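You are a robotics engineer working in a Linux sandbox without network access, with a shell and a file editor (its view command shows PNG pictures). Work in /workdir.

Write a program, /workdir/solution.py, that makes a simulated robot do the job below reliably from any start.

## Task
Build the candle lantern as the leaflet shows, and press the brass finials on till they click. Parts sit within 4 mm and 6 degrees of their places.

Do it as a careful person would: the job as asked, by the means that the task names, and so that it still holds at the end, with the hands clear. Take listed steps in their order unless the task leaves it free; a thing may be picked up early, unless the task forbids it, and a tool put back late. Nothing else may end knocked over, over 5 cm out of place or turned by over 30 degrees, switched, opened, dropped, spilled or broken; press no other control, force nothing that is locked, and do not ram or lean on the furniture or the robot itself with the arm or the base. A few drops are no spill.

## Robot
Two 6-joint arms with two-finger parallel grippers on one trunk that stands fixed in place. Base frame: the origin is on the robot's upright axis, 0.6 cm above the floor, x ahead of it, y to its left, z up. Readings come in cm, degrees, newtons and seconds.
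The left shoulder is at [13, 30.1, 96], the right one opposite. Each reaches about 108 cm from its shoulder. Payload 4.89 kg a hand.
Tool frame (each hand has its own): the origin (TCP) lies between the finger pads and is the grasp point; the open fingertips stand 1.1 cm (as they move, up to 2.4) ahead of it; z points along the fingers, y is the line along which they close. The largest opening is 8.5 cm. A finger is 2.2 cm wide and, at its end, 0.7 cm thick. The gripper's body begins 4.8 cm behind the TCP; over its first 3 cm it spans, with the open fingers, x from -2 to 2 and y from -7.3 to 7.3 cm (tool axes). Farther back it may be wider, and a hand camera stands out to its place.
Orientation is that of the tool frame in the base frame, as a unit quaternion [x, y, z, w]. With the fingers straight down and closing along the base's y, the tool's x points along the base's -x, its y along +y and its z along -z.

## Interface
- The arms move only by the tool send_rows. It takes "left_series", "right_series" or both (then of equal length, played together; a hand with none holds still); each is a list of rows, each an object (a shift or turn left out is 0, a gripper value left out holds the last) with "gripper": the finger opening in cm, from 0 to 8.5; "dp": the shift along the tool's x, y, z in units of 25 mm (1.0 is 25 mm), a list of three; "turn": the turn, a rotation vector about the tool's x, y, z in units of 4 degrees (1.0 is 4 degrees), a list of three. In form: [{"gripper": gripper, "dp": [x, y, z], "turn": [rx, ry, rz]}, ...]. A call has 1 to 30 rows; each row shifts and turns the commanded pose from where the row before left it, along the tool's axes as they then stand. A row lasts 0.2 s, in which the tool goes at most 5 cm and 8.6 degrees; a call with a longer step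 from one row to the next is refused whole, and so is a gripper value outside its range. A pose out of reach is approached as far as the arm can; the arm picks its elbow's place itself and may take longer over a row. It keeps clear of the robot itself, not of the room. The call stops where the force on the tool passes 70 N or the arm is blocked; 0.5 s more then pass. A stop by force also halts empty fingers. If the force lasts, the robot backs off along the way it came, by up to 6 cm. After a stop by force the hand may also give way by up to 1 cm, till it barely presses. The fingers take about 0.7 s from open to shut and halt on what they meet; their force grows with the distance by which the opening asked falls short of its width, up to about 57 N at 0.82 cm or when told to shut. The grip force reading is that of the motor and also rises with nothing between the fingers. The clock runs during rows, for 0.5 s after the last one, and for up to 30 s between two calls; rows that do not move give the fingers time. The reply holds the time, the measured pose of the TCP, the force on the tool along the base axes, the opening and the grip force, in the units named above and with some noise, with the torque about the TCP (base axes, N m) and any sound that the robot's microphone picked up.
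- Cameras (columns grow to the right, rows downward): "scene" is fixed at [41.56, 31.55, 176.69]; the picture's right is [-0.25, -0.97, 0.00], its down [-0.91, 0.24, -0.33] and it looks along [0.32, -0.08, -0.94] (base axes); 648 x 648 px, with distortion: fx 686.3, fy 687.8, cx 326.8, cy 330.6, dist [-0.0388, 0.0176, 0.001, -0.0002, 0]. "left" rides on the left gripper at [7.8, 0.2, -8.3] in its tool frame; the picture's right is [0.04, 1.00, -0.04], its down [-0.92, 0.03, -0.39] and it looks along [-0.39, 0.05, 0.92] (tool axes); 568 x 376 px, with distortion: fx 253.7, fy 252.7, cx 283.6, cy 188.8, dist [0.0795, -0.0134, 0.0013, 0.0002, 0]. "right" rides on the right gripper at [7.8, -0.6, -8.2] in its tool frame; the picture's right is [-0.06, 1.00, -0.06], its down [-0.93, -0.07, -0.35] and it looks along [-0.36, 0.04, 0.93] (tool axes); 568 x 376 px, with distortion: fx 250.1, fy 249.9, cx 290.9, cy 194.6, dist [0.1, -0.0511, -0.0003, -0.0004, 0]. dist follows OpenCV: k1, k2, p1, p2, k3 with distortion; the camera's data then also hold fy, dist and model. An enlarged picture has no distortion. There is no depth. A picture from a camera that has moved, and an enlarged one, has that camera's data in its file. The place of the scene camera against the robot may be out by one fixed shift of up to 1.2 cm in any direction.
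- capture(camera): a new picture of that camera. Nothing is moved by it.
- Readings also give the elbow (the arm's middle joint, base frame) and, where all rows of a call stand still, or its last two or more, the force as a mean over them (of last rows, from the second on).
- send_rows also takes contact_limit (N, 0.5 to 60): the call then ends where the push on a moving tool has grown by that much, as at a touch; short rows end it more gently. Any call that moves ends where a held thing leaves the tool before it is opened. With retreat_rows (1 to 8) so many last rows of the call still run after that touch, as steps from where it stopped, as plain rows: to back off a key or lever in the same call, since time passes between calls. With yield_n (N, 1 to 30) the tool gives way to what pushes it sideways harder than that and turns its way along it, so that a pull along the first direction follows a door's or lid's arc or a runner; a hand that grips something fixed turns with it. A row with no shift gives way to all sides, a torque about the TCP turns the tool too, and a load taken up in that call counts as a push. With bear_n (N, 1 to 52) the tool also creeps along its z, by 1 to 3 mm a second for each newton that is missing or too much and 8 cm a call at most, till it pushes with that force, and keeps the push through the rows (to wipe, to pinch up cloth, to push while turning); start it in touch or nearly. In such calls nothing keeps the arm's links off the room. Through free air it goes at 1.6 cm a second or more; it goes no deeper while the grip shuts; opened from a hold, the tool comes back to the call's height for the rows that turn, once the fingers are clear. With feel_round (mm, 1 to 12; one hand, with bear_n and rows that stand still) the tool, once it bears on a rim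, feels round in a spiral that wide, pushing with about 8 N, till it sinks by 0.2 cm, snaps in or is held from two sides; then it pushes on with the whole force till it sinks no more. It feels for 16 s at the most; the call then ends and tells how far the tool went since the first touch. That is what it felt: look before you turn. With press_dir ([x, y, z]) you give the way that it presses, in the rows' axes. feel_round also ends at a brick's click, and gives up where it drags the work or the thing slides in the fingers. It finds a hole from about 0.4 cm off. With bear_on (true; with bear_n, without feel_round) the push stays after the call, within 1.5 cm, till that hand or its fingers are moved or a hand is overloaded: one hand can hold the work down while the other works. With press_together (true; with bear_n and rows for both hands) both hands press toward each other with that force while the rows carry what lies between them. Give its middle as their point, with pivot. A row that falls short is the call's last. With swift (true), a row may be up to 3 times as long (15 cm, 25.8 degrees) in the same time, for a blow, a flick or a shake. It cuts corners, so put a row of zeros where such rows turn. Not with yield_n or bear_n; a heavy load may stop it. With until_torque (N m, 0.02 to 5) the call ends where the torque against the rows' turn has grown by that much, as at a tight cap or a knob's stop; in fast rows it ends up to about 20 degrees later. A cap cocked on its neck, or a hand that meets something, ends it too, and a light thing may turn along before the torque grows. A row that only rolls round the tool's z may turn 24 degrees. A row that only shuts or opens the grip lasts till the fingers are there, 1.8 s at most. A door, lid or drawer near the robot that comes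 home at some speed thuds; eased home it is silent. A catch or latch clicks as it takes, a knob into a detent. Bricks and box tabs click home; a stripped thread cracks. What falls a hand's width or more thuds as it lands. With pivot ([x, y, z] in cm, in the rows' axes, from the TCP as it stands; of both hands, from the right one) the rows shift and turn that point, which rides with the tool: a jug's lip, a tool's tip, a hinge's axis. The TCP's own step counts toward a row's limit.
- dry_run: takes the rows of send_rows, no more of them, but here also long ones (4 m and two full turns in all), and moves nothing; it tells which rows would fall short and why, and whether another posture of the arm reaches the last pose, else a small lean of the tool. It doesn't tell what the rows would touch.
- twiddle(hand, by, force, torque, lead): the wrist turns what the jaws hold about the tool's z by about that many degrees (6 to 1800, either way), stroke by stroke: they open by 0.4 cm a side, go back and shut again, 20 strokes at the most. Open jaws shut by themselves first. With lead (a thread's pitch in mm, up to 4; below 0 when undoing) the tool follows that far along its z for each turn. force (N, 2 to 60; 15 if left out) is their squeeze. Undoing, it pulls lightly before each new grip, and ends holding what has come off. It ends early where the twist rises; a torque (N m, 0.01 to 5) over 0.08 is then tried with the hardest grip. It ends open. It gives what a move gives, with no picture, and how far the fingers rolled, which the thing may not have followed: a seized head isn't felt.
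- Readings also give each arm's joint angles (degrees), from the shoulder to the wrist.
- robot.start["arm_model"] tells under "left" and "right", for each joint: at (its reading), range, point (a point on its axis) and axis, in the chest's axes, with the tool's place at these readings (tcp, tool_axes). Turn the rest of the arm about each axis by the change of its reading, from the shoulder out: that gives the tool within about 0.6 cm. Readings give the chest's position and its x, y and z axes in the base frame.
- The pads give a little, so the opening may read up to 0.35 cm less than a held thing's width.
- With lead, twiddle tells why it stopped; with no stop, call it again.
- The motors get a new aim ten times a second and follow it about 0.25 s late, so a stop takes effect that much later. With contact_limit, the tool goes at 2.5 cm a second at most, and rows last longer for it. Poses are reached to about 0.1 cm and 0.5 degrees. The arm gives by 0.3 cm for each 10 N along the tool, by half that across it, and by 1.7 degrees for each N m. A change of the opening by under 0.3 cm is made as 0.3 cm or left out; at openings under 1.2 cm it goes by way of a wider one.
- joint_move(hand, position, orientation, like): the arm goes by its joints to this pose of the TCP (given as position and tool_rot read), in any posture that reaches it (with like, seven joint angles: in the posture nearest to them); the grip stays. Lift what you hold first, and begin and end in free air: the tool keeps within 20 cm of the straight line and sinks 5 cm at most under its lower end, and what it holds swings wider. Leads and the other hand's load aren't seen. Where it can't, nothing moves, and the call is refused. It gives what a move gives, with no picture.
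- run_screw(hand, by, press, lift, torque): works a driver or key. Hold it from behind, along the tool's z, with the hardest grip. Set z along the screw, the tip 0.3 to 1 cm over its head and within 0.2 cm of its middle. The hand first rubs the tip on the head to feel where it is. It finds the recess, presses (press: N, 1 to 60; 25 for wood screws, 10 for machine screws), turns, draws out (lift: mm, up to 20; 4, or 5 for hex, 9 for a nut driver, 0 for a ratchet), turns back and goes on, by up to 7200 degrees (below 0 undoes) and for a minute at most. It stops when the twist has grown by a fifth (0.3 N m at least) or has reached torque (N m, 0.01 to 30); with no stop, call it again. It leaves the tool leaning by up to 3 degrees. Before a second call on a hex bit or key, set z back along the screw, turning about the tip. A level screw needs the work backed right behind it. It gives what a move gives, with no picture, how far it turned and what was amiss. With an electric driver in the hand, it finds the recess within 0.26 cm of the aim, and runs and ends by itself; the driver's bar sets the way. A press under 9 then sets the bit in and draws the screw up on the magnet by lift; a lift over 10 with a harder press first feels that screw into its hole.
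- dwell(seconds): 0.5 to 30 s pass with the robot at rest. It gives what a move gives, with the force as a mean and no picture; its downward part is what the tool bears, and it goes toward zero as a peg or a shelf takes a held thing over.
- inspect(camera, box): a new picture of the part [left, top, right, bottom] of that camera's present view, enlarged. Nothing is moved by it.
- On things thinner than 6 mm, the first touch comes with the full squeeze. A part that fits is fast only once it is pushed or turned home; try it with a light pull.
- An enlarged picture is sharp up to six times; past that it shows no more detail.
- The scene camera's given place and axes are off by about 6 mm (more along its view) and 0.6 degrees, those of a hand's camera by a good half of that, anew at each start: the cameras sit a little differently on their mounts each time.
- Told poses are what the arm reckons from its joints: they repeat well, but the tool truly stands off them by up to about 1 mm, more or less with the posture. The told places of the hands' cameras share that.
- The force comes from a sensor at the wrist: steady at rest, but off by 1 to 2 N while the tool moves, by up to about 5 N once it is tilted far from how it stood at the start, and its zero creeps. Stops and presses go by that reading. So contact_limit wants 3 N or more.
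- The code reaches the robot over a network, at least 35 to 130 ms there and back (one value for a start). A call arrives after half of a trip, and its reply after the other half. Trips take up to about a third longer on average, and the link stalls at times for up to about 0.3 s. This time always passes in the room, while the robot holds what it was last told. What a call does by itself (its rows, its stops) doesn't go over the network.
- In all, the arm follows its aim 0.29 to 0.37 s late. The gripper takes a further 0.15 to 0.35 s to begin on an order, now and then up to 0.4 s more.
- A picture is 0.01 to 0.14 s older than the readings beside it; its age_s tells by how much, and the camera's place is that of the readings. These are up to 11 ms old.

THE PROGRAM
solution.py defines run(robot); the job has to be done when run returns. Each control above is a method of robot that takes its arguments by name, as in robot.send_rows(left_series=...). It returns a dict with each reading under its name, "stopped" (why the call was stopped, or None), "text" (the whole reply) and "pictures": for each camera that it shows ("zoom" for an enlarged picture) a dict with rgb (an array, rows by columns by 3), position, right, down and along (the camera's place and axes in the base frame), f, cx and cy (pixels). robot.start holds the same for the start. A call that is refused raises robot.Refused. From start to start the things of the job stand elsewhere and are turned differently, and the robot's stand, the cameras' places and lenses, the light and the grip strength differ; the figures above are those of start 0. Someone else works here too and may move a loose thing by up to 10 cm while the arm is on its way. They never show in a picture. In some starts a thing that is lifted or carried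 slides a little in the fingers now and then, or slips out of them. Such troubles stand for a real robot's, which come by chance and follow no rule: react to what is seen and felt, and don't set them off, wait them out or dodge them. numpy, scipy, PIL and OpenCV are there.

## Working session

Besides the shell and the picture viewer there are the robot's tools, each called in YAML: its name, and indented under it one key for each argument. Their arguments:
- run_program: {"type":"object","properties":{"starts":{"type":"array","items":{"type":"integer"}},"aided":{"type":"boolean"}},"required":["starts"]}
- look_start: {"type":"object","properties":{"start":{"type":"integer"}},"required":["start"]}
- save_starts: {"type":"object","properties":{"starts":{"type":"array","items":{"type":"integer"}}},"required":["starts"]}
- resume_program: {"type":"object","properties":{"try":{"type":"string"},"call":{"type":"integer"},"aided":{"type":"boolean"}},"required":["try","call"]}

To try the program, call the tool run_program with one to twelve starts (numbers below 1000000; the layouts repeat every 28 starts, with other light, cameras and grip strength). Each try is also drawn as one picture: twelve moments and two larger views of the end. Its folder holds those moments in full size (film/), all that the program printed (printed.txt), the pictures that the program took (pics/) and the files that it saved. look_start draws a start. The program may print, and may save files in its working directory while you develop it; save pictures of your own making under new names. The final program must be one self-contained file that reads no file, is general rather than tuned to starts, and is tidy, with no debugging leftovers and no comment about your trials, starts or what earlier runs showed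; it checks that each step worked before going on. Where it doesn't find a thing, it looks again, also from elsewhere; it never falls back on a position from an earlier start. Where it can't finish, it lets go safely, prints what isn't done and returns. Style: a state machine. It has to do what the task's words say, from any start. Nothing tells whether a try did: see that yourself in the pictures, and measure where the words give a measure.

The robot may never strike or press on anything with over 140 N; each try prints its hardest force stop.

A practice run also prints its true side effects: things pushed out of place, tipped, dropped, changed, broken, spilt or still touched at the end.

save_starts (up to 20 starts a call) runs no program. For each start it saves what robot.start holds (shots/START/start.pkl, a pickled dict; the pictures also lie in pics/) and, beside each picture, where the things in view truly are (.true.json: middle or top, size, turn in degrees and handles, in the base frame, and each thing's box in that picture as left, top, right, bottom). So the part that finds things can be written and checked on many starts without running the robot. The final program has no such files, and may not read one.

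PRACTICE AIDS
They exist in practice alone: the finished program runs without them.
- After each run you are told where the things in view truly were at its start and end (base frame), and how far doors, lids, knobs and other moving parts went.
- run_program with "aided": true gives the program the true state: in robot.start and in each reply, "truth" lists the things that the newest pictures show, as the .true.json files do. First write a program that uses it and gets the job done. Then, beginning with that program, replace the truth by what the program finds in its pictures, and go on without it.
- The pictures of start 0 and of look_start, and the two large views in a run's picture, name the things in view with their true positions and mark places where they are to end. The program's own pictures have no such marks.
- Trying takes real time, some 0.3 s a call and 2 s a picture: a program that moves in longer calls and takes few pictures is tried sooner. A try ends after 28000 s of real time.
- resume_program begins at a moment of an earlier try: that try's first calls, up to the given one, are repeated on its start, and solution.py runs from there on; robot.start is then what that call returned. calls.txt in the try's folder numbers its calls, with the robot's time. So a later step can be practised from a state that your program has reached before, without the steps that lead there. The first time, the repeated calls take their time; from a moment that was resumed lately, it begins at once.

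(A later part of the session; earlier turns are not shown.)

View /workdir/tmp/a.png

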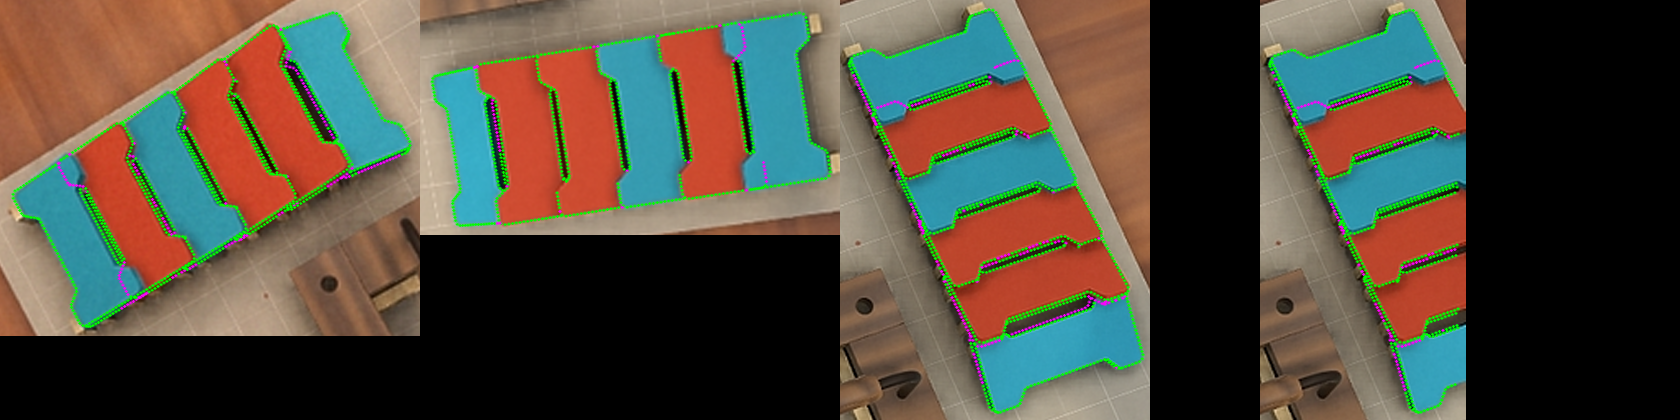

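```bash
cd /workdir && ls && wc -l src/* && cat mk.sh && cat src/00_head.py src/05_dev.py src/10_shapes.py
```

```text
__pycache__
dev.py
ed.py
inj.sh
mk.sh
mont.py
ortho.py
pics
py
rect.py
runs
shots
solution.py
src
src_ctx3
src_ctx4
src_ctx5
src_ctx6
src_ctx7
src_ctx8
start0
tmp
   112 src/00_head.py
    19 src/05_dev.py
   244 src/10_shapes.py
   167 src/20_arm.py
   276 src/30_fit.py
   258 src/40_cell.py
   159 src/50_setup.py
   426 src/60_survey.py
   391 src/70_plan.py
   360 src/80_steps.py
   351 src/90_job.py
  2763 total
#!/bin/bash
# mk.sh [final]
cd /workdir
if [ "$1" = final ]; then cat src/*.py | grep -v '#DEV$' > solution.py; else cat src/*.py > solution.py; fi
python3 -m py_compile solution.py && wc -l solution.py
"""Builds the candle lantern of the leaflet: posts, candle, two tiers of slats, top, finials.

Lengths are in cm, angles in degrees, poses are 4 x 4 matrices in the robot's base frame.
"""
import collections
import contextlib
import copy
import enum
import functools
import itertools
import math

import cv2
import numpy as np
from numpy.linalg import inv
from scipy import ndimage
from scipy.spatial import ConvexHull
from scipy.spatial.transform import Rotation

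HANDS = ("left", "right")
SLATS = ("teal", "red")
ROUND = ("candle", "finial")
NAMES = dict(base="base", post="post", candle="candle", teal="teal slat", red="red slat", top="top", finial="finial")
MAT_THICKNESS = 1.1
FLANK, TALLEST = 44, 36  # other things may stand from so far to the side of the base on, and be so tall
EX, EY, EZ = np.eye(3)


# ---------------------------------------------------------------- poses

def unit(v):
    v = np.asarray(v, float)
    return v / np.maximum(np.linalg.norm(v, axis=-1, keepdims=True), 1e-12)


def rot(axis, degrees):
    return cv2.Rodrigues(unit(axis) * math.radians(degrees))[0]


def rotvec(R):
    """The rotation vector of R, in degrees."""
    return Rotation.from_matrix(R).as_rotvec(degrees=True)


def from_rotvec(v):
    return cv2.Rodrigues(np.radians(np.asarray(v, float)))[0]


def pose(p=(0, 0, 0), R=None):
    T = np.eye(4)
    T[:3, 3] = p
    if R is not None:
        T[:3, :3] = R
    return T


def apply(T, points):
    return np.asarray(points) @ T[:3, :3].T + T[:3, 3]


def shifted(T, by):
    return pose(T[:3, 3] + by, T[:3, :3])


def angle_between(a, b):
    return math.degrees(math.acos(np.clip(unit(a) @ unit(b), -1, 1)))


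def turn_onto(a, b):
    """The smallest rotation that takes direction a to direction b."""
    axis = np.cross(a, b)
    if np.linalg.norm(axis) < 1e-9:
        axis = np.cross(a, [0.36, 0.48, 0.8])
    return rot(axis, angle_between(a, b))


def heading(v):
    return math.degrees(math.atan2(v[1], v[0]))


def wrap(degrees, period=360):
    return (degrees + period / 2) % period - period / 2


def gap(A, B):
    """Distance and angle between two poses."""
    cos = (np.trace(A[:3, :3].T @ B[:3, :3]) - 1) / 2
    return float(np.linalg.norm(A[:3, 3] - B[:3, 3])), math.degrees(math.acos(np.clip(cos, -1, 1)))


def alike(A, B, distance, angle):
    return bool(np.less(gap(A, B), (distance, angle)).all())


def blend(A, B, t):
    return pose(A[:3, 3] + (B[:3, 3] - A[:3, 3]) * t, A[:3, :3] @ from_rotvec(rotvec(A[:3, :3].T @ B[:3, :3]) * t))


def line(A, B, step=4.0, turn=8.0):
    """Evenly spaced poses from A (left out) to B."""
    n = max(1, math.ceil(max(np.divide(gap(A, B), (step, turn)))))
    return [blend(A, B, t) for t in np.arange(1, n + 1) / n]


def tool_down(yaw=0.0, lean=0.0, toward=0.0):
    """Tool axes with the fingers down, rolled by yaw, then leant so that they point toward a heading."""
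    return rot(rot(EZ, toward) @ -EY, lean) @ rot(EZ, yaw) @ np.diag([-1.0, 1.0, -1.0])


class Setback(Exception):
    """A step did not work out; the state machine decides what comes next."""

import pickle, time, traceback, sys  #DEV
class LOG:  #DEV
    lines, views, t, n, cell, fresh = [], [], 0.0, 0, None, True  #DEV
    INJECT, rng, DECAY, LATEST, STOP = dict(), None, 0.4, 28, None  #DEV
    def dice(arm):  #DEV
        LOG.rng = LOG.rng or np.random.default_rng(int(arm.robot.start['pictures']['scene']['rgb'].sum())); return LOG.rng  #DEV
    def say(*a):  #DEV
        LOG.lines.append('%d %.0f ' % (LOG.n, LOG.t) + ' '.join(str(np.round(x, 2).tolist()) if isinstance(x, (float, np.floating, np.ndarray, tuple)) else str(x) for x in a))  #DEV
    def call(arm, rows, options):  #DEV
        LOG.t, LOG.n = arm.reply['time_s'], LOG.n + 1  #DEV
        extra = {k: v for k, v in arm.reply.items() if not k.startswith(('left', 'right', 'chest', 'stopped ', 'hardest', 'stops')) and k not in ('text', 'pictures', 'time_s') and v}  #DEV
        LOG.say('   >', arm.name, len(rows), options or '', arm.at[:3, 3], 'w', float(arm.width), 'F', arm.force.round(1), extra.get('heard', ''), str(extra or '').replace('the force on the tool changed by as much as was asked', 'TOUCH')[:110])  #DEV
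    def view(cell, v):  #DEV
        LOG.n += 1  #DEV
        LOG.views.append((LOG.n, v.camera, cv2.imencode('.png', v.rgb)[1], v.f, v.centre, v.told, v.T.copy(), v.mat_tint, {n: (a.at.copy(), a.joints.copy(), a.width) for n, a in cell.arms.items()}, [[(t.kind, t.T.copy(), t.rest and tuple(t.rest)) for t in g] for g in (cell.fixtures, cell.built, cell.loose)]))  #DEV
    def save(cell):  #DEV
        open('log.txt', 'w').write('\n'.join(LOG.lines) + '\n')  #DEV
        pickle.dump(dict(views=LOG.views, start=dict(cell.robot.start), scale=cell.kit.scale, mat=cell.mat, corrections=cell.corrections, tints=cell.mat_tints, fields=[f.__dict__ for f in cell.fields], ground=[g.solid.vertices for g in cell.ground]), open('log.pkl', 'wb'))  #DEV
def sixD(T): return np.r_[T[:3, 3], rotvec(T[:3, :3])]  #DEV

# ---------------------------------------------------------------- shapes

class Solid:
    """A union of convex pieces, with what is needed to see it and to keep clear of it.

    pieces are (corner points, colour); marks are (closed outline, normal) of holes in a face.
    """

    def __init__(self, pieces, marks=(), spacing=0.3):
        hulls = [ConvexHull(points) for points, _ in pieces]
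        self.corners = [h.points[h.vertices] for h in hulls]
        self.colours = [colour for _, colour in pieces]
        self.planes = [h.equations[np.unique(h.equations.round(3) + 0.0, axis=0, return_index=True)[1]]
                       for h in hulls]
        self.centres = np.array([(c.min(0) + c.max(0)) / 2 for c in self.corners])
        self.radii = np.array([np.linalg.norm(c - m, axis=1).max() for c, m in zip(self.corners, self.centres)])
        self.vertices = np.vstack(self.corners)
        self.centre = (self.vertices.min(0) + self.vertices.max(0)) / 2
        self.radius = float(np.linalg.norm(self.vertices - self.centre, axis=1).max())
        edges = [self.exposed(self.edge_samples(h, spacing), k) for k, h in enumerate(hulls)]
        for outline, normal in marks:
            edges += [self.along(a, b, normal, normal, spacing / 2, True)
                      for a, b in zip(outline, np.roll(outline, 1, axis=0))]
        self.edges = np.vstack(edges)
        skin = [self.exposed(self.skin_samples(h, spacing), k) for k, h in enumerate(hulls)]
        self.skin_colour = np.repeat(self.colours, [len(s) for s in skin])
        self.skin = np.vstack(skin)

    @staticmethod
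    def along(a, b, n1, n2, spacing, sharp):
        """Rows of point, direction, both face normals and sharpness along the edge from a to b."""
        n = max(1, round(np.linalg.norm(b - a) / spacing))
        points = a + np.outer((np.arange(n) + 0.5) / n, b - a)
        return np.hstack([points, np.tile(np.r_[unit(b - a), n1, n2, sharp], (n, 1))])

    def edge_samples(self, hull, spacing):
        rows = []
        for i, neighbours in enumerate(hull.neighbors):
            for corner, j in enumerate(neighbours):
                n1, n2 = hull.equations[i, :3], hull.equations[j, :3]
                if i < j and n1 @ n2 < 0.9995:
                    a, b = hull.points[np.delete(hull.simplices[i], corner)]
                    rows.append(self.along(a, b, n1, n2, spacing, n1 @ n2 < 0.7))
        return np.vstack(rows)

    @staticmethod
    def skin_samples(hull, spacing):
        """Rows of point and normal, spread evenly over the surface."""
        a, b, c = hull.points[hull.simplices].transpose(1, 0, 2)
        area = np.cumsum(np.linalg.norm(np.cross(b - a, c - a), axis=1) / 2)
        k = np.arange(math.ceil(area[-1] / spacing ** 2))
        face = np.searchsorted(area, (k + 0.5) / len(k) * area[-1])
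        uv = (0.5 + np.outer(k, [0.7548777, 0.5698403])) % 1
        uv = np.where(uv.sum(1, keepdims=True) > 1, 1 - uv, uv)
        return np.hstack([a[face] + uv[:, :1] * (b - a)[face] + uv[:, 1:] * (c - a)[face], hull.equations[face, :3]])

    def exposed(self, rows, own):
        keep = np.ones(len(rows), bool)
        for k, planes in enumerate(self.planes):
            if k != own:
                keep &= (rows[:, :3] @ planes[:, :3].T + planes[:, 3]).max(1) > 0.005
        return rows[keep]

    def distance(self, points, within):
        """A lower bound on each point's distance, good up to its given range."""
        result = np.full(len(points), np.inf)
        near = np.linalg.norm(points[:, None] - self.centres, axis=2) - self.radii < np.reshape(within, (-1, 1))
        for k in np.flatnonzero(near.any(0)):
            rows, planes = near[:, k], self.planes[k]
            result[rows] = np.minimum(result[rows], (points[rows] @ planes[:, :3].T + planes[:, 3]).max(1))
        return result

    def hides(self, points, eye, grow):
        """Which points the solid, grown by so much, hides from the eye."""
        rays = unit(eye - points)
        to = self.centres - points[:, None]
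        near = (to ** 2).sum(2) - np.einsum("nkd,nd->nk", to, rays) ** 2 < (self.radii + 0.5) ** 2
        hidden = np.zeros(len(points), bool)
        for k in np.flatnonzero(near.any(0)):
            rows = near[:, k]
            enter, leave = self.crossing(k, points[rows], rays[rows], grow)
            hidden[rows] |= (enter < leave) & (leave < np.linalg.norm(eye - points[rows], axis=1))
        return hidden

    def crossing(self, piece, starts, rays, grow=0.0):
        """How far along each ray it enters and leaves a piece."""
        planes = self.planes[piece]
        height = starts @ planes[:, :3].T + planes[:, 3] - grow
        slope = rays @ planes[:, :3].T
        slope[abs(slope) < 1e-9] = 1e-9
        at = -height / slope
        return np.where(slope < 0, at, 0).max(-1), np.where(slope > 0, at, np.inf).min(-1)


def block(x, y, z):
    return np.array(list(itertools.product(x, y, z)), float)


def square(half, z, x=0.0, y=0.0):
    return np.array([[x + a * half, y + b * half, z] for a, b in QUADRANTS])


def circle(radius, z, sides=24, x=0.0, y=0.0):
    a = np.arange(sides) * 2 * np.pi / sides
    radius *= 2 / (1 + math.cos(math.pi / sides))
    return np.column_stack([x + radius * np.cos(a), y + radius * np.sin(a), np.full(sides, z)])


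def turned(profile, sides=24):
    return np.vstack([circle(r, z, sides) for r, z in profile])


def rod(a, b, radius, sides=10):
    a, b = np.asarray(a, float), np.asarray(b, float)
    return apply(pose(a, turn_onto(EZ, b - a)), turned([(radius, 0), (radius, np.linalg.norm(b - a))], sides))


QUADRANTS = ((1, 1), (1, -1), (-1, -1), (-1, 1))


class Kit:
    """The lantern's parts. Their proportions are fixed; their common scale is measured at the start.

    Origins: the base's is on its upper face, a post's on its shoulder, a slat's in its middle
    (x along it, y through it), and the others' under their feet. The top's handle runs along x.
    """

    SIZES = dict(pitch=5.055, base_half=6.985, base_height=2.3, socket=0.79, ring_out=2.825, ring_in=2.475,
                 ring_height=0.8, post_half=1.172, post_height=8.93, core=0.7, groove=0.33, flare=0.19,
                 tenon=0.75, tenon_length=1.7, peg=0.385, peg_length=1.87, rack_height=2.1,
                 rack_long=5.6, rack_wide=5.27, rack_margin=2.4, slat_half=4.305,
                 slat_rise=2.19, slat_thick=0.285, waist=1.42, notch_in=2.34, notch_out=2.92, candle_radius=2.41,
                 candle_height=7.55, top_half=6.7, top_thick=0.92, window=3.51, hole=0.44, handle_height=6.32,
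                 handle_radius=0.71, handle_half=2.53, stem=0.867, stem_height=0.93, head=1.0,
                 finial_height=2.465, bore=0.416)

    def __init__(self, scale=1.0):
        self.scale = scale
        for name, size in self.SIZES.items():
            setattr(self, name, size * scale)
        self.solids = dict(base=self.base(), post=self.post(), candle=self.candle(), teal=self.slat("teal"),
                           red=self.slat("red"), top=self.top(), finial=self.finial(), rack=self.rack())

    def rack(self):
        return Solid([(block((-self.rack_long, self.rack_long), (-self.rack_wide, self.rack_wide),
                             (0, self.rack_height)), "pine")], spacing=0.4)

    def base(self):
        plate = np.vstack([square(self.base_half, 0), square(self.base_half, -self.base_height)])
        ring = turned([(self.ring_out, -0.1), (self.ring_out, self.ring_height)], 40)
        marks = [(square(self.socket, 0, a * self.pitch, b * self.pitch), EZ) for a, b in QUADRANTS]
        return Solid([(plate, "wood"), (ring, "brass")], marks + [(circle(self.ring_in, self.ring_height, 40), EZ)], 0.4)

    def post(self):
        half, top, tip, bevel = self.post_half, self.post_height, self.post_height + self.peg_length, self.flare
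        rib = np.vstack([block((self.groove, half), (self.groove, half), (0, top - 2 * bevel)),
                         block((self.groove + bevel, half), (self.groove + bevel, half), (top,))])
        tenon = np.vstack([square(self.tenon, 0), square(self.tenon, 1.6 * bevel - self.tenon_length),
                           square(self.tenon - bevel, -self.tenon_length)])
        peg = turned([(self.peg, top - 0.1), (self.peg, tip - 1.3 * bevel), (self.peg - bevel, tip)], 16)
        body = [rib * (a, b, 1) for a, b in QUADRANTS] + [np.vstack([square(self.core, 0), square(self.core, top)])]
        return Solid([(piece, "grey") for piece in body] + [(tenon, "pine"), (peg, "pine")])

    def slat(self, colour):
        half, rise, bevel, faces = self.slat_half, self.slat_rise, self.flare, (-self.slat_thick, self.slat_thick)
        ear = np.vstack([block((x,), faces, (-z, z)) for x, z in (
            (self.notch_in, self.waist), (self.notch_out, rise), (half - bevel, rise), (half, rise - bevel))])
        waist = block((-self.notch_out, self.notch_out), faces, (-self.waist, self.waist))
        return Solid([(ear, colour), (ear * (-1, 1, 1), colour), (waist, colour)], spacing=0.2)

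    def candle(self):
        r, h = self.candle_radius, self.candle_height
        return Solid([(turned([(r - 0.13, 0), (r, 0.2), (r, h - 0.15), (r - 0.1, h)], 48), "wax")])

    def top(self):
        out, inner, z = self.top_half, self.window, (0, self.top_thick)
        rise, r, half, bend = self.handle_height, self.handle_radius, self.handle_half, 2.3 * self.scale
        arch = [(self.pitch, 0, 0.5)] + [(self.pitch - bend + bend * math.cos(a), 0, rise - bend + bend * math.sin(a))
                                         for a in np.linspace(0, math.pi / 2, 5)]
        side = [(block((-out, out), (inner, out), z), "wood"), (block((inner, out), (-inner - 1, inner + 1), z), "wood")]
        side += [(rod(a, b, 0.28 * self.scale), "") for a, b in zip(arch, arch[1:])]
        grip = turned([(r - 0.15, -half), (r, 0.3 - half), (r, half - 0.3), (r - 0.15, half)], 16)[:, ::-1] + rise * EZ
        marks = [(circle(self.hole, self.top_thick, 16, a * self.pitch, b * self.pitch), EZ) for a, b in QUADRANTS]
        return Solid(side + [(points * (-1, -1, 1), colour) for points, colour in side] + [(grip, "wood")], marks, 0.4)

    def finial(self):
        r, h = self.head, self.finial_height
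        stem = turned([(self.stem, 0), (self.stem, self.stem_height)], 20)
        head = turned([(self.stem, self.stem_height), (r, 0.54 * h), (r, 0.73 * h), (0.76 * r, 0.91 * h),
                       (0.4 * r, 0.985 * h), (0.1 * r, h)], 20)
        return Solid([(stem, "brass"), (head, "brass")], [(circle(self.bore, 0, 12), -EZ)], 0.15)


PAD_LENGTH, PAD_HALF, PAD_THICK = 3.75, 1.1, 0.7
PALM = 4.8


def fingertip(width):
    """How far the fingertips stand ahead of the TCP at this opening."""
    return 2.4 - 5.7 + math.sqrt(5.7 ** 2 - (width / 2 - 0.57) ** 2)


@functools.cache
def pads(width):
    """The finger pads, as the hand's own camera sees them."""
    tip, y = fingertip(width), (width / 2, width / 2 + PAD_THICK)
    pad = np.vstack([block((-PAD_HALF, PAD_HALF), y, (tip - PAD_LENGTH,))]
                    + [block(np.array([-1, 1]) * (PAD_HALF - 0.5 + 0.5 * math.cos(a)), y, (tip - 0.5 + 0.5 * math.sin(a),))
                       for a in np.linspace(0, math.pi / 2, 4)])
    return Solid([(pad, ""), (pad * (1, -1, 1), "")], spacing=0.15)


@functools.cache
def fingers(width):
    """Pads, fingers, linkage, palm and plug at this opening, in the tool frame."""
    tip, y = fingertip(width), width / 2
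    root, joint = tip - PAD_LENGTH, 5.7 + min(width, 4) * 0.2
    side = [block((-PAD_HALF, PAD_HALF), (y, y + PAD_THICK), (root, tip)),
            block((-0.75, 0.75), (y + 0.5, y + 1.35), (root - 0.5, tip - 0.65)),
            np.vstack([block((-1.95, 1.95), (y + 0.1, y + 1.35), (root - 0.2, root - 1.3)),
                       block((-1.95, 1.95), (0.6, 2.0), (-8.4,))]),
            np.vstack([block((-1.35, 1.35), (y + 1.2,), (root - 0.3,)),
                       block((-1.35, 1.35), (y + 3.1,), (root - 1.05,)),
                       block((-1.35, 1.35), (joint - 2, joint + 0.7), (tip - 8.8 - 0.15 * width, tip - 9.7 - 0.15 * width))])]
    palm = np.vstack([block((-1.6, 1.6), (-2.1, 2.1), (-PALM,)), block((-2, 2), (-4.2, 4.2), (-7.8,)),
                      block((-3.4, 3.4), (-4.2, 4.2), (-10.5,))])
    plug = block((-5.8, -3.2), (-2, 2), (-12.5, -8.0))
    return Solid([(p * (1, s, 1), "") for p in side for s in (1, -1)] + [(palm, ""), (plug, "")], spacing=0.6)


class Thing:
    """A solid at a pose; fuzz is how far it may stand out beyond that, rest how it lies on the desk."""

    def __init__(self, solid, T, kind="", fuzz=0.0, rest=None):
        self.solid, self.T, self.kind, self.fuzz, self.rest = solid, T, kind, fuzz, rest

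    @property
    def middle(self):
        return apply(self.T, self.solid.centre)

    def at(self, T):
        return Thing(self.solid, T, self.kind, self.fuzz, self.rest)
```

```bash
cd /workdir && cat src/20_arm.py src/30_fit.py
```

```text
# ---------------------------------------------------------------- arms

class Kinematics:
    """Closed-form kinematics of one arm, elbow up, with the link lengths of its arm_model."""

    def __init__(self, model, chest):
        points = np.array(model["point"]) + chest
        self.origin = points[0]
        self.side = 1.0 if model["axis"][0][2] < 0 else -1.0
        across, fifth = np.array(model["axis"][1]), np.array(model["axis"][5])
        points[6] = points[5] + fifth * ((points[6] - points[5]) @ fifth)
        flat = points - np.outer(points @ across, across)
        self.offset = float((points[6] - points[0]) @ across)
        self.upper, self.fore, self.wrist = (float(np.linalg.norm(flat[b] - flat[a]))
                                             for a, b in ((1, 3), (3, 4), (4, 6)))
        self.tool = float(np.linalg.norm(np.array(model["tcp"]) + chest - points[6]))
        self.limits = np.delete(np.array(model["range"], float), 2, axis=0)

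    def solve(self, T, bend):
        """For tool poses T: the joint angles, and the level shift that leaves the elbow bent by so much."""
        (xx, xy, xz), _, (zx, zy, zz), _ = np.moveaxis(T[..., :3, :], (-1, -2), (0, 1))
        wx, wy, wz = np.moveaxis(T[..., :3, 3] - self.tool * T[..., :3, 2] - self.origin, -1, 0)
        phi = np.arctan2(wy, wx) - np.arcsin((self.offset / np.hypot(wx, wy)).clip(-1, 1))
        c, s = np.cos(phi), np.sin(phi)
        zu, zv, xu, xv = zx * c + zy * s, zy * c - zx * s, xx * c + xy * s, xy * c - xx * s
        pitch = np.arctan2(zu, -zz)
        au, az = np.cos(pitch), np.sin(pitch)
        pu, pz = wx * c + wy * s - self.wrist * au, wz - self.wrist * az
        squares, product = self.upper ** 2 + self.fore ** 2, 2 * self.upper * self.fore
        elbow = np.arccos(((pu * pu + pz * pz - squares) / product).clip(-1, 1))
        lift = np.arctan2(pu, pz) - np.arctan2(self.fore * np.sin(elbow), self.upper + self.fore * np.cos(elbow))
        roll = np.arctan2(az * zv * xu + (au * zz - az * zu) * xv - au * zv * xz, -(au * xu + az * xz))
        q = np.stack([-self.side * phi, lift, elbow, lift + elbow + pitch,
                      np.pi / 2 + self.side * np.arcsin(zv.clip(-1, 1)), self.side * roll], -1)
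        excess = pu - np.sqrt((squares + product * math.cos(math.radians(bend)) - pz * pz).clip(0))
        return np.degrees(q), -np.stack([c, s, 0 * c], -1) * excess.clip(0)[..., None]

    def joints(self, T):
        return self.solve(T, 0)[0]

    def allows(self, q, margin=1.5, bend=7.0):
        """Whether joint angles keep off the joints' limits and off the postures in which the arm locks."""
        inside = ((q > self.limits[:, 0] + margin) & (q < self.limits[:, 1] - margin)).all(-1)
        lift, fore = np.radians(q[..., 1]), np.radians(q[..., 1] + q[..., 2])
        out = self.upper * np.sin(lift) + self.fore * np.sin(fore) + self.wrist * np.cos(np.radians(q[..., 3]) - fore)
        folded = 148 + 12 * np.sin(np.radians(q[..., 5] - 57)) ** 2 - 0.5 * (q[..., 3] - 240).clip(0)  # hand meets arm
        return (inside & (q[..., 2] > bend) & (out > 8 + margin)
                & (q[..., 4] > 14 + margin) & (q[..., 4] < folded - 1 - margin / 2))

    def strain(self, T):
        """How awkward tool poses are: 0 where they are easy, infinite where nothing is left for corrections."""
        q = self.joints(T)
        cost = (0.5 * (34 - q[..., 2]).clip(0) + 0.5 * (abs(q[..., 4] - 90) - 45).clip(0)
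                + 0.02 * abs(q[..., 5]) + 0.5 * (q[..., 1] + q[..., 2] - q[..., 3] - 30).clip(0))
        return np.where(self.allows(q, 6, 17), cost, np.inf)

    def nearest(self, T):
        """The pose itself, or the same drawn in toward the shoulder till it is within reach."""
        return shifted(T, self.solve(T, 12)[1])

    def outposts(self, T):
        """For tool poses T: the wrist's middle, and two points of the forearm near it."""
        q = np.radians(self.joints(T))[..., None]
        out = np.cos(q[..., 0, :]) * EX - self.side * np.sin(q[..., 0, :]) * EY
        upper, fore = (np.sin(a) * out + np.cos(a) * EZ for a in (q[..., 1, :], q[..., 1, :] + q[..., 2, :]))
        return [T[..., :3, 3] - self.tool * T[..., :3, 2]] + [
            self.origin + self.upper * upper + share * self.fore * fore for share in (0.6, 1.0)]

    def frames(self, q):
        """The tool pose, and the points from the shoulder to the wrist's middle, at joint angles q."""
        phi, lift, fore = np.radians([-self.side * q[0], q[1], q[1] + q[2]])
        pitch, swing = math.radians(q[3]) - fore, math.radians(self.side * (q[4] - 90))
        u, v = np.array([math.cos(phi), math.sin(phi), 0]), np.array([-math.sin(phi), math.cos(phi), 0])
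        elbow = self.origin + self.upper * (math.sin(lift) * u + math.cos(lift) * EZ)
        knuckle = elbow + self.fore * (math.sin(fore) * u + math.cos(fore) * EZ)
        a = math.cos(pitch) * u + math.sin(pitch) * EZ
        aside = self.offset * v
        middle = knuckle + aside + self.wrist * a
        z = math.cos(swing) * (math.sin(pitch) * u - math.cos(pitch) * EZ) + math.sin(swing) * v
        x = rot(-z, self.side * q[5]) @ -a
        T = pose(middle + self.tool * z, np.column_stack([x, np.cross(z, x), z]))
        return T, np.array([self.origin + aside, elbow + aside, elbow, knuckle, knuckle + aside, middle])


class Arm:
    """One arm: turns tool poses into rows and checks that they were reached."""

    def __init__(self, robot, name):
        self.robot, self.name = robot, name
        self.kin = Kinematics(robot.start["arm_model"][name], np.array(robot.start["chest position"]))
        self.load = None  # the part in the fingers, in the tool's frame
        self.clicks = 0
        self.note(robot.start)
        self.aim = self.at.copy()
        self.opening = min(self.width, 8.5)

    def note(self, reply):
        self.reply = reply
        self.at = pose(reply[self.name + "_position"],
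                       Rotation.from_quat(reply[self.name + "_tool_rot"]).as_matrix())
        self.width = reply[self.name + "_width"]
        self.joints = np.delete(reply[self.name + "_joint angles"], 2)
        self.force = np.array(reply.get(self.name + "_mean force", reply[self.name + "_force"]))
        self.clicks += any(sound in str(reply.get("heard")) for sound in ("snap", "click"))

    def send(self, rows, **options):
        try:
            self.note(self.robot.send_rows(**{self.name + "_series": rows}, **options))
        except self.robot.Refused as refusal:
            raise Setback(f"a move of the {self.name} arm was refused: {refusal}") from refusal
        LOG.call(self, rows, options)  #DEV
        stopped = self.reply["stopped"]
        if self.load and ("left the tool" in str(stopped) or self.width < self.opening + 0.12):
            self.load, self.aim = None, self.at.copy()
            raise Setback("the part slipped out of the fingers")
        return stopped

    def follow(self, path, opening=None, from_row=0, **options):
        """Runs through the poses of path. Returns why it stopped early, or None."""
        rows, here = [], self.aim
        for T in path:
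            step = inv(here) @ T
            rows.append({"dp": (step[:3, 3] / 2.5).round(6).tolist(),
                         "turn": (rotvec(step[:3, :3]) / 4).round(6).tolist()})
            here = T
        if opening is not None:
            self.opening = rows[from_row]["gripper"] = float(np.clip(opening, 0, 8.5))
        if self.load and len(rows) > 11 and not options and LOG.fresh and LOG.dice(self).random() < LOG.INJECT.get(self.load.kind, 0):  #DEV
            k = LOG.dice(self).integers(0, min(len(rows), LOG.LATEST) - 4); rows = rows[:k + 5]; rows[k]['gripper'] = self.width + 0.9; LOG.say('INJECT', self.load.kind, k); LOG.INJECT[self.load.kind] *= LOG.DECAY; LOG.fresh = False; self.load = None  #DEV
            self.send(rows); self.aim = self.at.copy(); raise Setback('INJECTED drop')  #DEV
        for first in range(0, len(rows), 30):
            stopped = self.send(rows[first:first + 30], **options)
            if stopped:
                self.aim = self.at.copy()
                return stopped
            self.aim = path[min(first + 30, len(path)) - 1].copy()
            dist, angle = gap(self.aim, self.at)
            if not options and (dist > 2.0 or angle > 6):
                self.aim = self.at.copy()
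                raise Setback(f"the {self.name} arm fell short by {dist:.1f} cm and {angle:.0f} degrees")
        return None

    def swing(self, A, B, pull=0.0):
        """Poses from A to B that turn the tool as the joints allow, bowed toward the shoulder by pull."""
        qa, qb = self.kin.joints(np.array([A, B]))
        path = [A]
        for t in np.linspace(0, 1, 3 + round(gap(A, B)[0] / 2 + pull + abs(qa - qb).max() / 3))[1:-1]:
            p = A[:3, 3] + (B[:3, 3] - A[:3, 3]) * t
            p += pull * math.sin(math.pi * t) * unit((self.kin.origin - p) * (1, 1, 0))
            path.append(self.kin.nearest(pose(p, self.kin.frames(qa + (qb - qa) * t)[0][:3, :3])))
        return thinned(path + [B])

    def climb(self, A, rise):
        """Poses from A (included) upward: straight, as far as the reach allows."""
        return [A] + [self.kin.nearest(shifted(A, z * EZ)) for z in np.linspace(0, rise, math.ceil(rise) + 1)[1:]]

    def grip(self, opening):
        self.follow([self.aim], opening)
        return self.width


def thinned(path, step=4.4, turn=7.8):
    """Poses along a path (its first left out), evenly spaced so that each row keeps within its limits."""
    rows = np.cumsum([0] + [max(np.divide(gap(A, B), (step, turn))) + 1e-6 for A, B in zip(path, path[1:])])
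    places = np.interp(np.linspace(0, rows[-1], math.ceil(rows[-1]) + 1)[1:-1], rows, np.arange(len(path)))
    return [blend(path[int(place)], path[int(place) + 1], place % 1) for place in places] + path[-1:]

# ---------------------------------------------------------------- fitting shapes to pictures

# Mean and spread of log red/green, log blue/green and log brightness, all taken against the mat's.
PALETTE = dict(mat=((0.0, 0.0, -0.18), (0.022, 0.035, 0.28)), desk=((0.32, -0.22, -0.42), (0.06, 0.1, 0.25)),
               teal=((-0.92, 0.16, -0.72), (0.3, 0.08, 0.4)), red=((0.82, -0.1, -0.95), (0.17, 0.25, 0.4)),
               wood=((0.215, -0.07, -0.6), (0.045, 0.065, 0.3)), grey=((-0.05, 0.09, -0.05), (0.025, 0.03, 0.3)),
               wax=((-0.04, -0.03, 0.22), (0.04, 0.05, 0.17)), brass=((0.19, -0.6, -0.35), (0.07, 0.15, 0.3)),
               pine=((0.06, -0.19, -0.25), (0.03, 0.05, 0.3)), black=((-0.06, 0.12, -1.2), (0.05, 0.06, 0.3)),
               other=((0.0, 0.0, -0.7), (0.7, 0.7, 1.5)))
PALE = ("grey", "wax", "pine")


def tints(rgb):
    log = np.log(np.asarray(rgb, np.float32) + 6)
    return np.stack([log[..., 0] - log[..., 1], log[..., 2] - log[..., 1], log.mean(-1)], -1)


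def whitened(rgb):
    return (rgb.max(-1) > 251) & (rgb.min(-1) > 200)


class View:
    """An enlarged picture with the pose of its camera (x right, y down, z along the view)."""

    def __init__(self, picture, camera, correction, mat_tint=None):
        self.rgb, self.camera = np.ascontiguousarray(picture["rgb"], np.uint8), camera
        self.f, self.centre = picture["f"], np.array([picture["cx"], picture["cy"]])
        self.told = camera_pose(picture)
        self.T = self.told @ correction
        self.mat_tint = mat_tint
        self.screens = []

    def glare(self):
        """Where pale things cannot be told from the mat, if this camera overexposes it."""
        return np.uint8(whitened(self.rgb) & (self.mat_tint is not None and self.mat_tint[2] > 5.47))

    def colours(self):
        """For each colour of the palette, how likely each pixel is to show it, in percent."""
        smooth = cv2.GaussianBlur(self.rgb.astype(np.float32), (0, 0), 0.7)
        tint = tints(smooth) - self.mat_tint
        mat = (abs(tint) < (0.015, 0.02, 0.45)).all(-1)
        if mat.mean() > 0.04 and not self.glare.any():
            tint[..., 2] -= np.percentile(tint[mat, 2], 60)
        grain = (2.0 / (smooth[..., 1] + 6)) ** 2
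        odds = np.zeros((len(PALETTE),) + grain.shape, np.float32)
        for layer, (name, (means, spreads)) in zip(odds, PALETTE.items()):
            layer += 70 * self.glare * (name == "mat")
            for k, (mean, spread) in enumerate(zip(means, spreads)):
                layer -= 0.35 * ((tint[..., k] - mean) ** 2 / (spread ** 2 + grain) + np.log(spread ** 2 + grain))
        odds -= odds.max(0)
        total = np.exp(odds, out=odds).sum(0)
        return {name: np.uint8(100 * layer / total + 0.5) for name, layer in zip(PALETTE, odds)}

    def share(self, *colours):
        """How likely each pixel is to show one of these colours."""
        return np.float32(sum(self.colours[colour] for colour in colours)) / 100

    def slopes(self):
        """Colour gradients along the columns and rows, in ten thousandths of the local brightness."""
        smooth = cv2.GaussianBlur(self.rgb.astype(np.float32), (0, 0), 0.9)
        level = cv2.GaussianBlur(smooth.mean(2), (0, 0), 5)[..., None] + 25
        return [np.int16(cv2.Scharr(smooth, cv2.CV_32F, a, 1 - a) * (1e4 / 32 / level)) for a in (1, 0)]

    def project(self, points):
        p = (points - self.T[:3, 3]) @ self.T[:3, :3]
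        return p[..., :2] / np.maximum(p[..., 2:], 0.1) * self.f + self.centre

    def shows(self, pixels, border=3):
        return ((pixels > border) & (pixels < np.array(self.rgb.shape[1::-1]) - 1 - border)).all(-1)

    def hidden(self, points, things, own=None):
        """Which points lie behind the robot or one of the things."""
        eye, hidden = self.T[:3, 3], np.zeros(len(points), bool)
        rays = unit(points - eye)
        for thing in list(things) + self.screens:
            to = thing.middle - eye
            rows = ~hidden & (to @ to - (rays @ to) ** 2 < (thing.solid.radius + 0.5) ** 2)
            if rows.any():
                back = inv(thing.T)
                hidden[rows] = thing.solid.hides(apply(back, points[rows]), apply(back, eye),
                                                 -0.012 if thing is own else thing.fuzz - 0.012)
        return hidden

    def draw(self, thing):
        """Yields, for each piece of a thing, its window in the picture, its depth there and its colour."""
        back, size = inv(thing.T) @ self.T, self.rgb.shape[1::-1]
        for k, corners in enumerate(thing.solid.corners):
            pixels = self.project(apply(thing.T, corners))
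            (left, top), (right, bottom) = np.clip([pixels.min(0), pixels.max(0) + 2], 0, size).astype(int)
            if left < right and top < bottom:
                v, u = np.mgrid[top:bottom, left:right]
                rays = np.dstack([u - self.centre[0], v - self.centre[1], np.full(u.shape, self.f)]) / self.f
                enter, leave = thing.solid.crossing(k, back[:3, 3], rays @ back[:3, :3].T)
                yield np.s_[top:bottom, left:right], np.where(enter < leave, enter, np.inf), thing.solid.colours[k]

    def screened(self):
        """The pixels that may show the robot."""
        mask = np.zeros(self.rgb.shape[:2], np.uint8)
        for thing in self.screens:
            for corners in thing.solid.corners:
                pixels = self.project(apply(thing.T, corners)).clip(-1e4, 1e4)
                if ((apply(thing.T, corners) - self.T[:3, 3]) @ self.T[:3, 2]).max() > 1:
                    cv2.fillConvexPoly(mask, cv2.convexHull(pixels.astype(np.int32)), 1)
        return cv2.dilate(mask, np.ones((11, 11))) > 0


def camera_pose(picture):
    u, _, vt = np.linalg.svd(np.column_stack([picture["right"], picture["down"], picture["along"]]))
    return pose(picture["position"], u @ vt)


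def sample(image, pixels, outside=0.0, how=cv2.INTER_LINEAR):
    pixels = pixels.astype(np.float32)
    return cv2.remap(image, pixels[..., 0], pixels[..., 1], how, borderValue=(outside,) * 4)


class Play:
    """The freedom of things or views that move as one: shifts and turns of so much in a given frame."""

    def __init__(self, members, shift, turn, frame=None):
        self.members = members
        self.sigma = np.r_[np.broadcast_to(shift, 3), np.radians(np.broadcast_to(turn, 3))]
        self.pivots = [np.eye(4) if frame is None else inv(m.T) @ frame for m in members]
        self.used = np.zeros(6)

    def slope(self, trace):
        """How each edge sample of a trace moves for one sigma of each freedom."""
        total = np.zeros((len(trace.points), 6))
        for member, pivot in zip(self.members, self.pivots):
            if member is trace.thing or member is trace.view:
                F = member.T @ pivot
                pull = trace.pull @ F[:3, :3] * (1 if member is trace.thing else -1)
                total += np.hstack([pull, np.cross(apply(inv(F), trace.points), pull)])
        return total * self.sigma

    def move(self, step):
        self.used += step
        step = step * self.sigma
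        for member, pivot in zip(self.members, self.pivots):
            member.T = member.T @ pivot @ pose(step[:3], from_rotvec(np.degrees(step[3:]))) @ inv(pivot)


class Growth:
    """The freedom of a thing to be larger or smaller."""

    def __init__(self, thing, sigma):
        self.thing, self.sigma, self.used = thing, sigma, np.zeros(1)
        self.factor = 1.0

    def slope(self, trace):
        arms = trace.points - self.thing.T[:3, 3]
        return (trace.pull * arms).sum(1, keepdims=True) * self.sigma * (trace.thing is self.thing)

    def move(self, step):
        self.factor = 1 + step[0] * self.sigma


class Trace:
    """The visible edges of a thing in one view, and the picture's edges that lie near them."""

    STEPS = 30

    def __init__(self, thing, view, scenery, reach, most=300):
        self.thing, self.view = thing, view
        rows = thing.solid.edges
        rays = unit(apply(inv(thing.T), view.T[:3, 3]) - rows[:, :3])
        one, two = (rays * rows[:, 6:9]).sum(1), (rays * rows[:, 9:12]).sum(1)
        crease = (rows[:, 12] > 0) & (np.minimum(one, two) > 0.12)
        rows = rows[((one * two < 0) | crease) & (abs((rays * rows[:, 3:6]).sum(1)) < 0.985)]
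        rows = rows[np.linspace(0, len(rows) - 1, min(len(rows), 2 * most)).astype(int)]
        points = apply(thing.T, rows[:, :3])
        keep = np.flatnonzero(view.shows(view.project(points), 4))
        keep = keep[~view.hidden(points[keep], [thing] + [t for t in scenery if t is not thing], thing)]
        if thing.solid.colours[0] in PALE and len(keep) and view.glare.any():
            keep = keep[sample(cv2.erode(view.glare, np.ones((5, 5))), view.project(points[keep])[None])[0] < 0.5]
        keep = keep[np.linspace(0, len(keep) - 1, min(len(keep), most)).astype(int)]
        self.points = points[keep]
        if len(keep):
            self.search(rows[keep, 3:6] @ thing.T[:3, :3].T, reach)

    def search(self, directions, reach):
        view = self.view
        pixels = view.project(self.points)
        along = unit(view.project(self.points + 0.01 * directions) - pixels)
        across = along[:, ::-1] * (1, -1)
        self.pixel = (self.points - view.T[:3, 3]) @ view.T[:3, 2] / view.f
        self.pull = np.column_stack([across, -(across * (pixels - view.centre)).sum(1) / view.f]) @ view.T[:3, :3].T
        self.reach = max(reach, 4 * float(self.pixel.mean()))
        self.offsets = np.linspace(-self.reach, self.reach, 2 * self.STEPS + 1)
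        grid = pixels[:, None] + (self.offsets / self.pixel[:, None])[..., None] * across[:, None]
        gx, gy = (sum(sample(image, grid + k * along[:, None]) / np.float32(3e4) for k in (-2, 0, 2))
                  for image in view.slopes)
        profile = (np.linalg.norm(gx * across[:, None, :1] + gy * across[:, None, 1:], axis=2)
                   - 0.7 * np.linalg.norm(gx * along[:, None, :1] + gy * along[:, None, 1:], axis=2))
        before, here, after = profile[:, :-2], profile[:, 1:-1], profile[:, 2:]
        window = 2 * round(3.5 * self.pixel.mean() / self.reach * self.STEPS) + 1
        echo = 0.25 * ndimage.maximum_filter1d(here, window, axis=1)
        peaks = np.where((here >= before) & (here > after) & (here > np.maximum(echo, 0.006)), here, 0)
        nudge = (before - after) / np.minimum(2 * (before - 2 * here + after), -1e-9)
        best = np.argsort(-peaks, axis=1)[:, :5]
        self.found = self.offsets[best + 1] + np.take_along_axis(nudge, best, 1).clip(-1, 1) * self.reach / self.STEPS
        strength = np.take_along_axis(peaks, best, 1)
        self.strength = strength / (strength + 0.04)

    def match(self, moved, width):
        """For each sample, moved by so much, the likeliest edge's offset and how well it fits."""
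        width = np.maximum(width, 0.9 * self.pixel)[:, None]
        score = self.strength * np.exp(-0.5 * ((self.found - moved[:, None]) / width) ** 2)
        best = score.argmax(1)[:, None]
        return np.take_along_axis(self.found, best, 1)[:, 0], np.take_along_axis(score, best, 1)[:, 0]

    def score(self, moved, width):
        """The summed fit of the samples for each column of offsets."""
        width = max(width, float(self.pixel.mean()))
        table = (self.strength[:, None] * np.exp(-0.5 * ((self.found[:, None] - self.offsets[:, None]) / width) ** 2)).max(2)
        table[:, [0, -1]] = 0
        index = np.rint(moved / self.reach * self.STEPS + self.STEPS).clip(0, 2 * self.STEPS).astype(int)
        return np.take_along_axis(table, index, 1).sum(0)


def traces_of(pairs, scenery, reach):
    traces = [Trace(thing, view, scenery, reach) for thing, view in pairs]
    return [t for t in traces if len(t.points) >= 6]


def fit(pairs, plays, scenery, reaches=(0.6, 0.25, 0.15)):
    """Moves things and views within their play till the things' edges lie on those of the pictures.

    pairs are (thing, view). Reaches of 0.4 cm and more begin with a random search.
    """
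    random = np.random.default_rng(0)
    for reach in reaches:
        traces = traces_of(pairs, scenery, reach)
        if not traces:
            return
        slopes = [np.hstack([play.slope(t) for play in plays]) for t in traces]
        used = np.concatenate([play.used for play in plays])
        step = np.zeros(len(used))
        if reach >= 0.4:
            effect = sum(J.T @ J for J in slopes) / sum(len(J) for J in slopes)
            spread = np.linalg.cholesky(np.linalg.inv(np.eye(len(used)) + effect / (0.35 * reach) ** 2))
            elite = step[:, None]
            for size in (1.0, 0.6, 0.35, 0.2, 0.1):
                tries = elite[:, random.integers(elite.shape[1], size=500)]
                tries = np.hstack([elite, tries + size * spread @ random.normal(size=tries.shape)])
                score = sum(t.score(J @ tries, reach * (0.07 + 0.12 * size)) for t, J in zip(traces, slopes))
                elite = tries[:, np.argsort(0.5 * ((tries + used[:, None]) ** 2).sum(0) - score)[:16]]
            step = elite[:, 0]
        for width in np.geomspace(min(reach / 2.5, max(0.1, reach / 8)), 0.035, 6):
            H, g = np.eye(len(used)), -used
            for t, J in zip(traces, slopes):
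                offset, weight = t.match(J @ step, width)
                weight = weight / (0.04 ** 2 + t.pixel ** 2)
                H, g = H + J.T @ (J * weight[:, None]), g + J.T @ (weight * offset)
            step = np.linalg.solve(H, g)
        for play, part in zip(plays, np.split(step, np.cumsum([len(p.used) for p in plays])[:-1])):
            play.move(part)


def edge_support(thing, views, scenery):
    """The share of the thing's visible edges that the pictures show, and how many samples are visible."""
    traces = traces_of([(thing, view) for view in views], scenery, 0.2)
    scores = np.concatenate([t.match(np.zeros(len(t.points)), 0.05)[1] for t in traces] + [[]])
    return float(np.minimum(scores / 0.4, 1).sum() / max(len(scores), 1)), len(scores)


def fitness(thing, views, scenery):
    """The support of a thing's edges, counted for less where few of them are visible."""
    support, count = edge_support(thing, views, scenery)
    return support * count / (count + 7)
```

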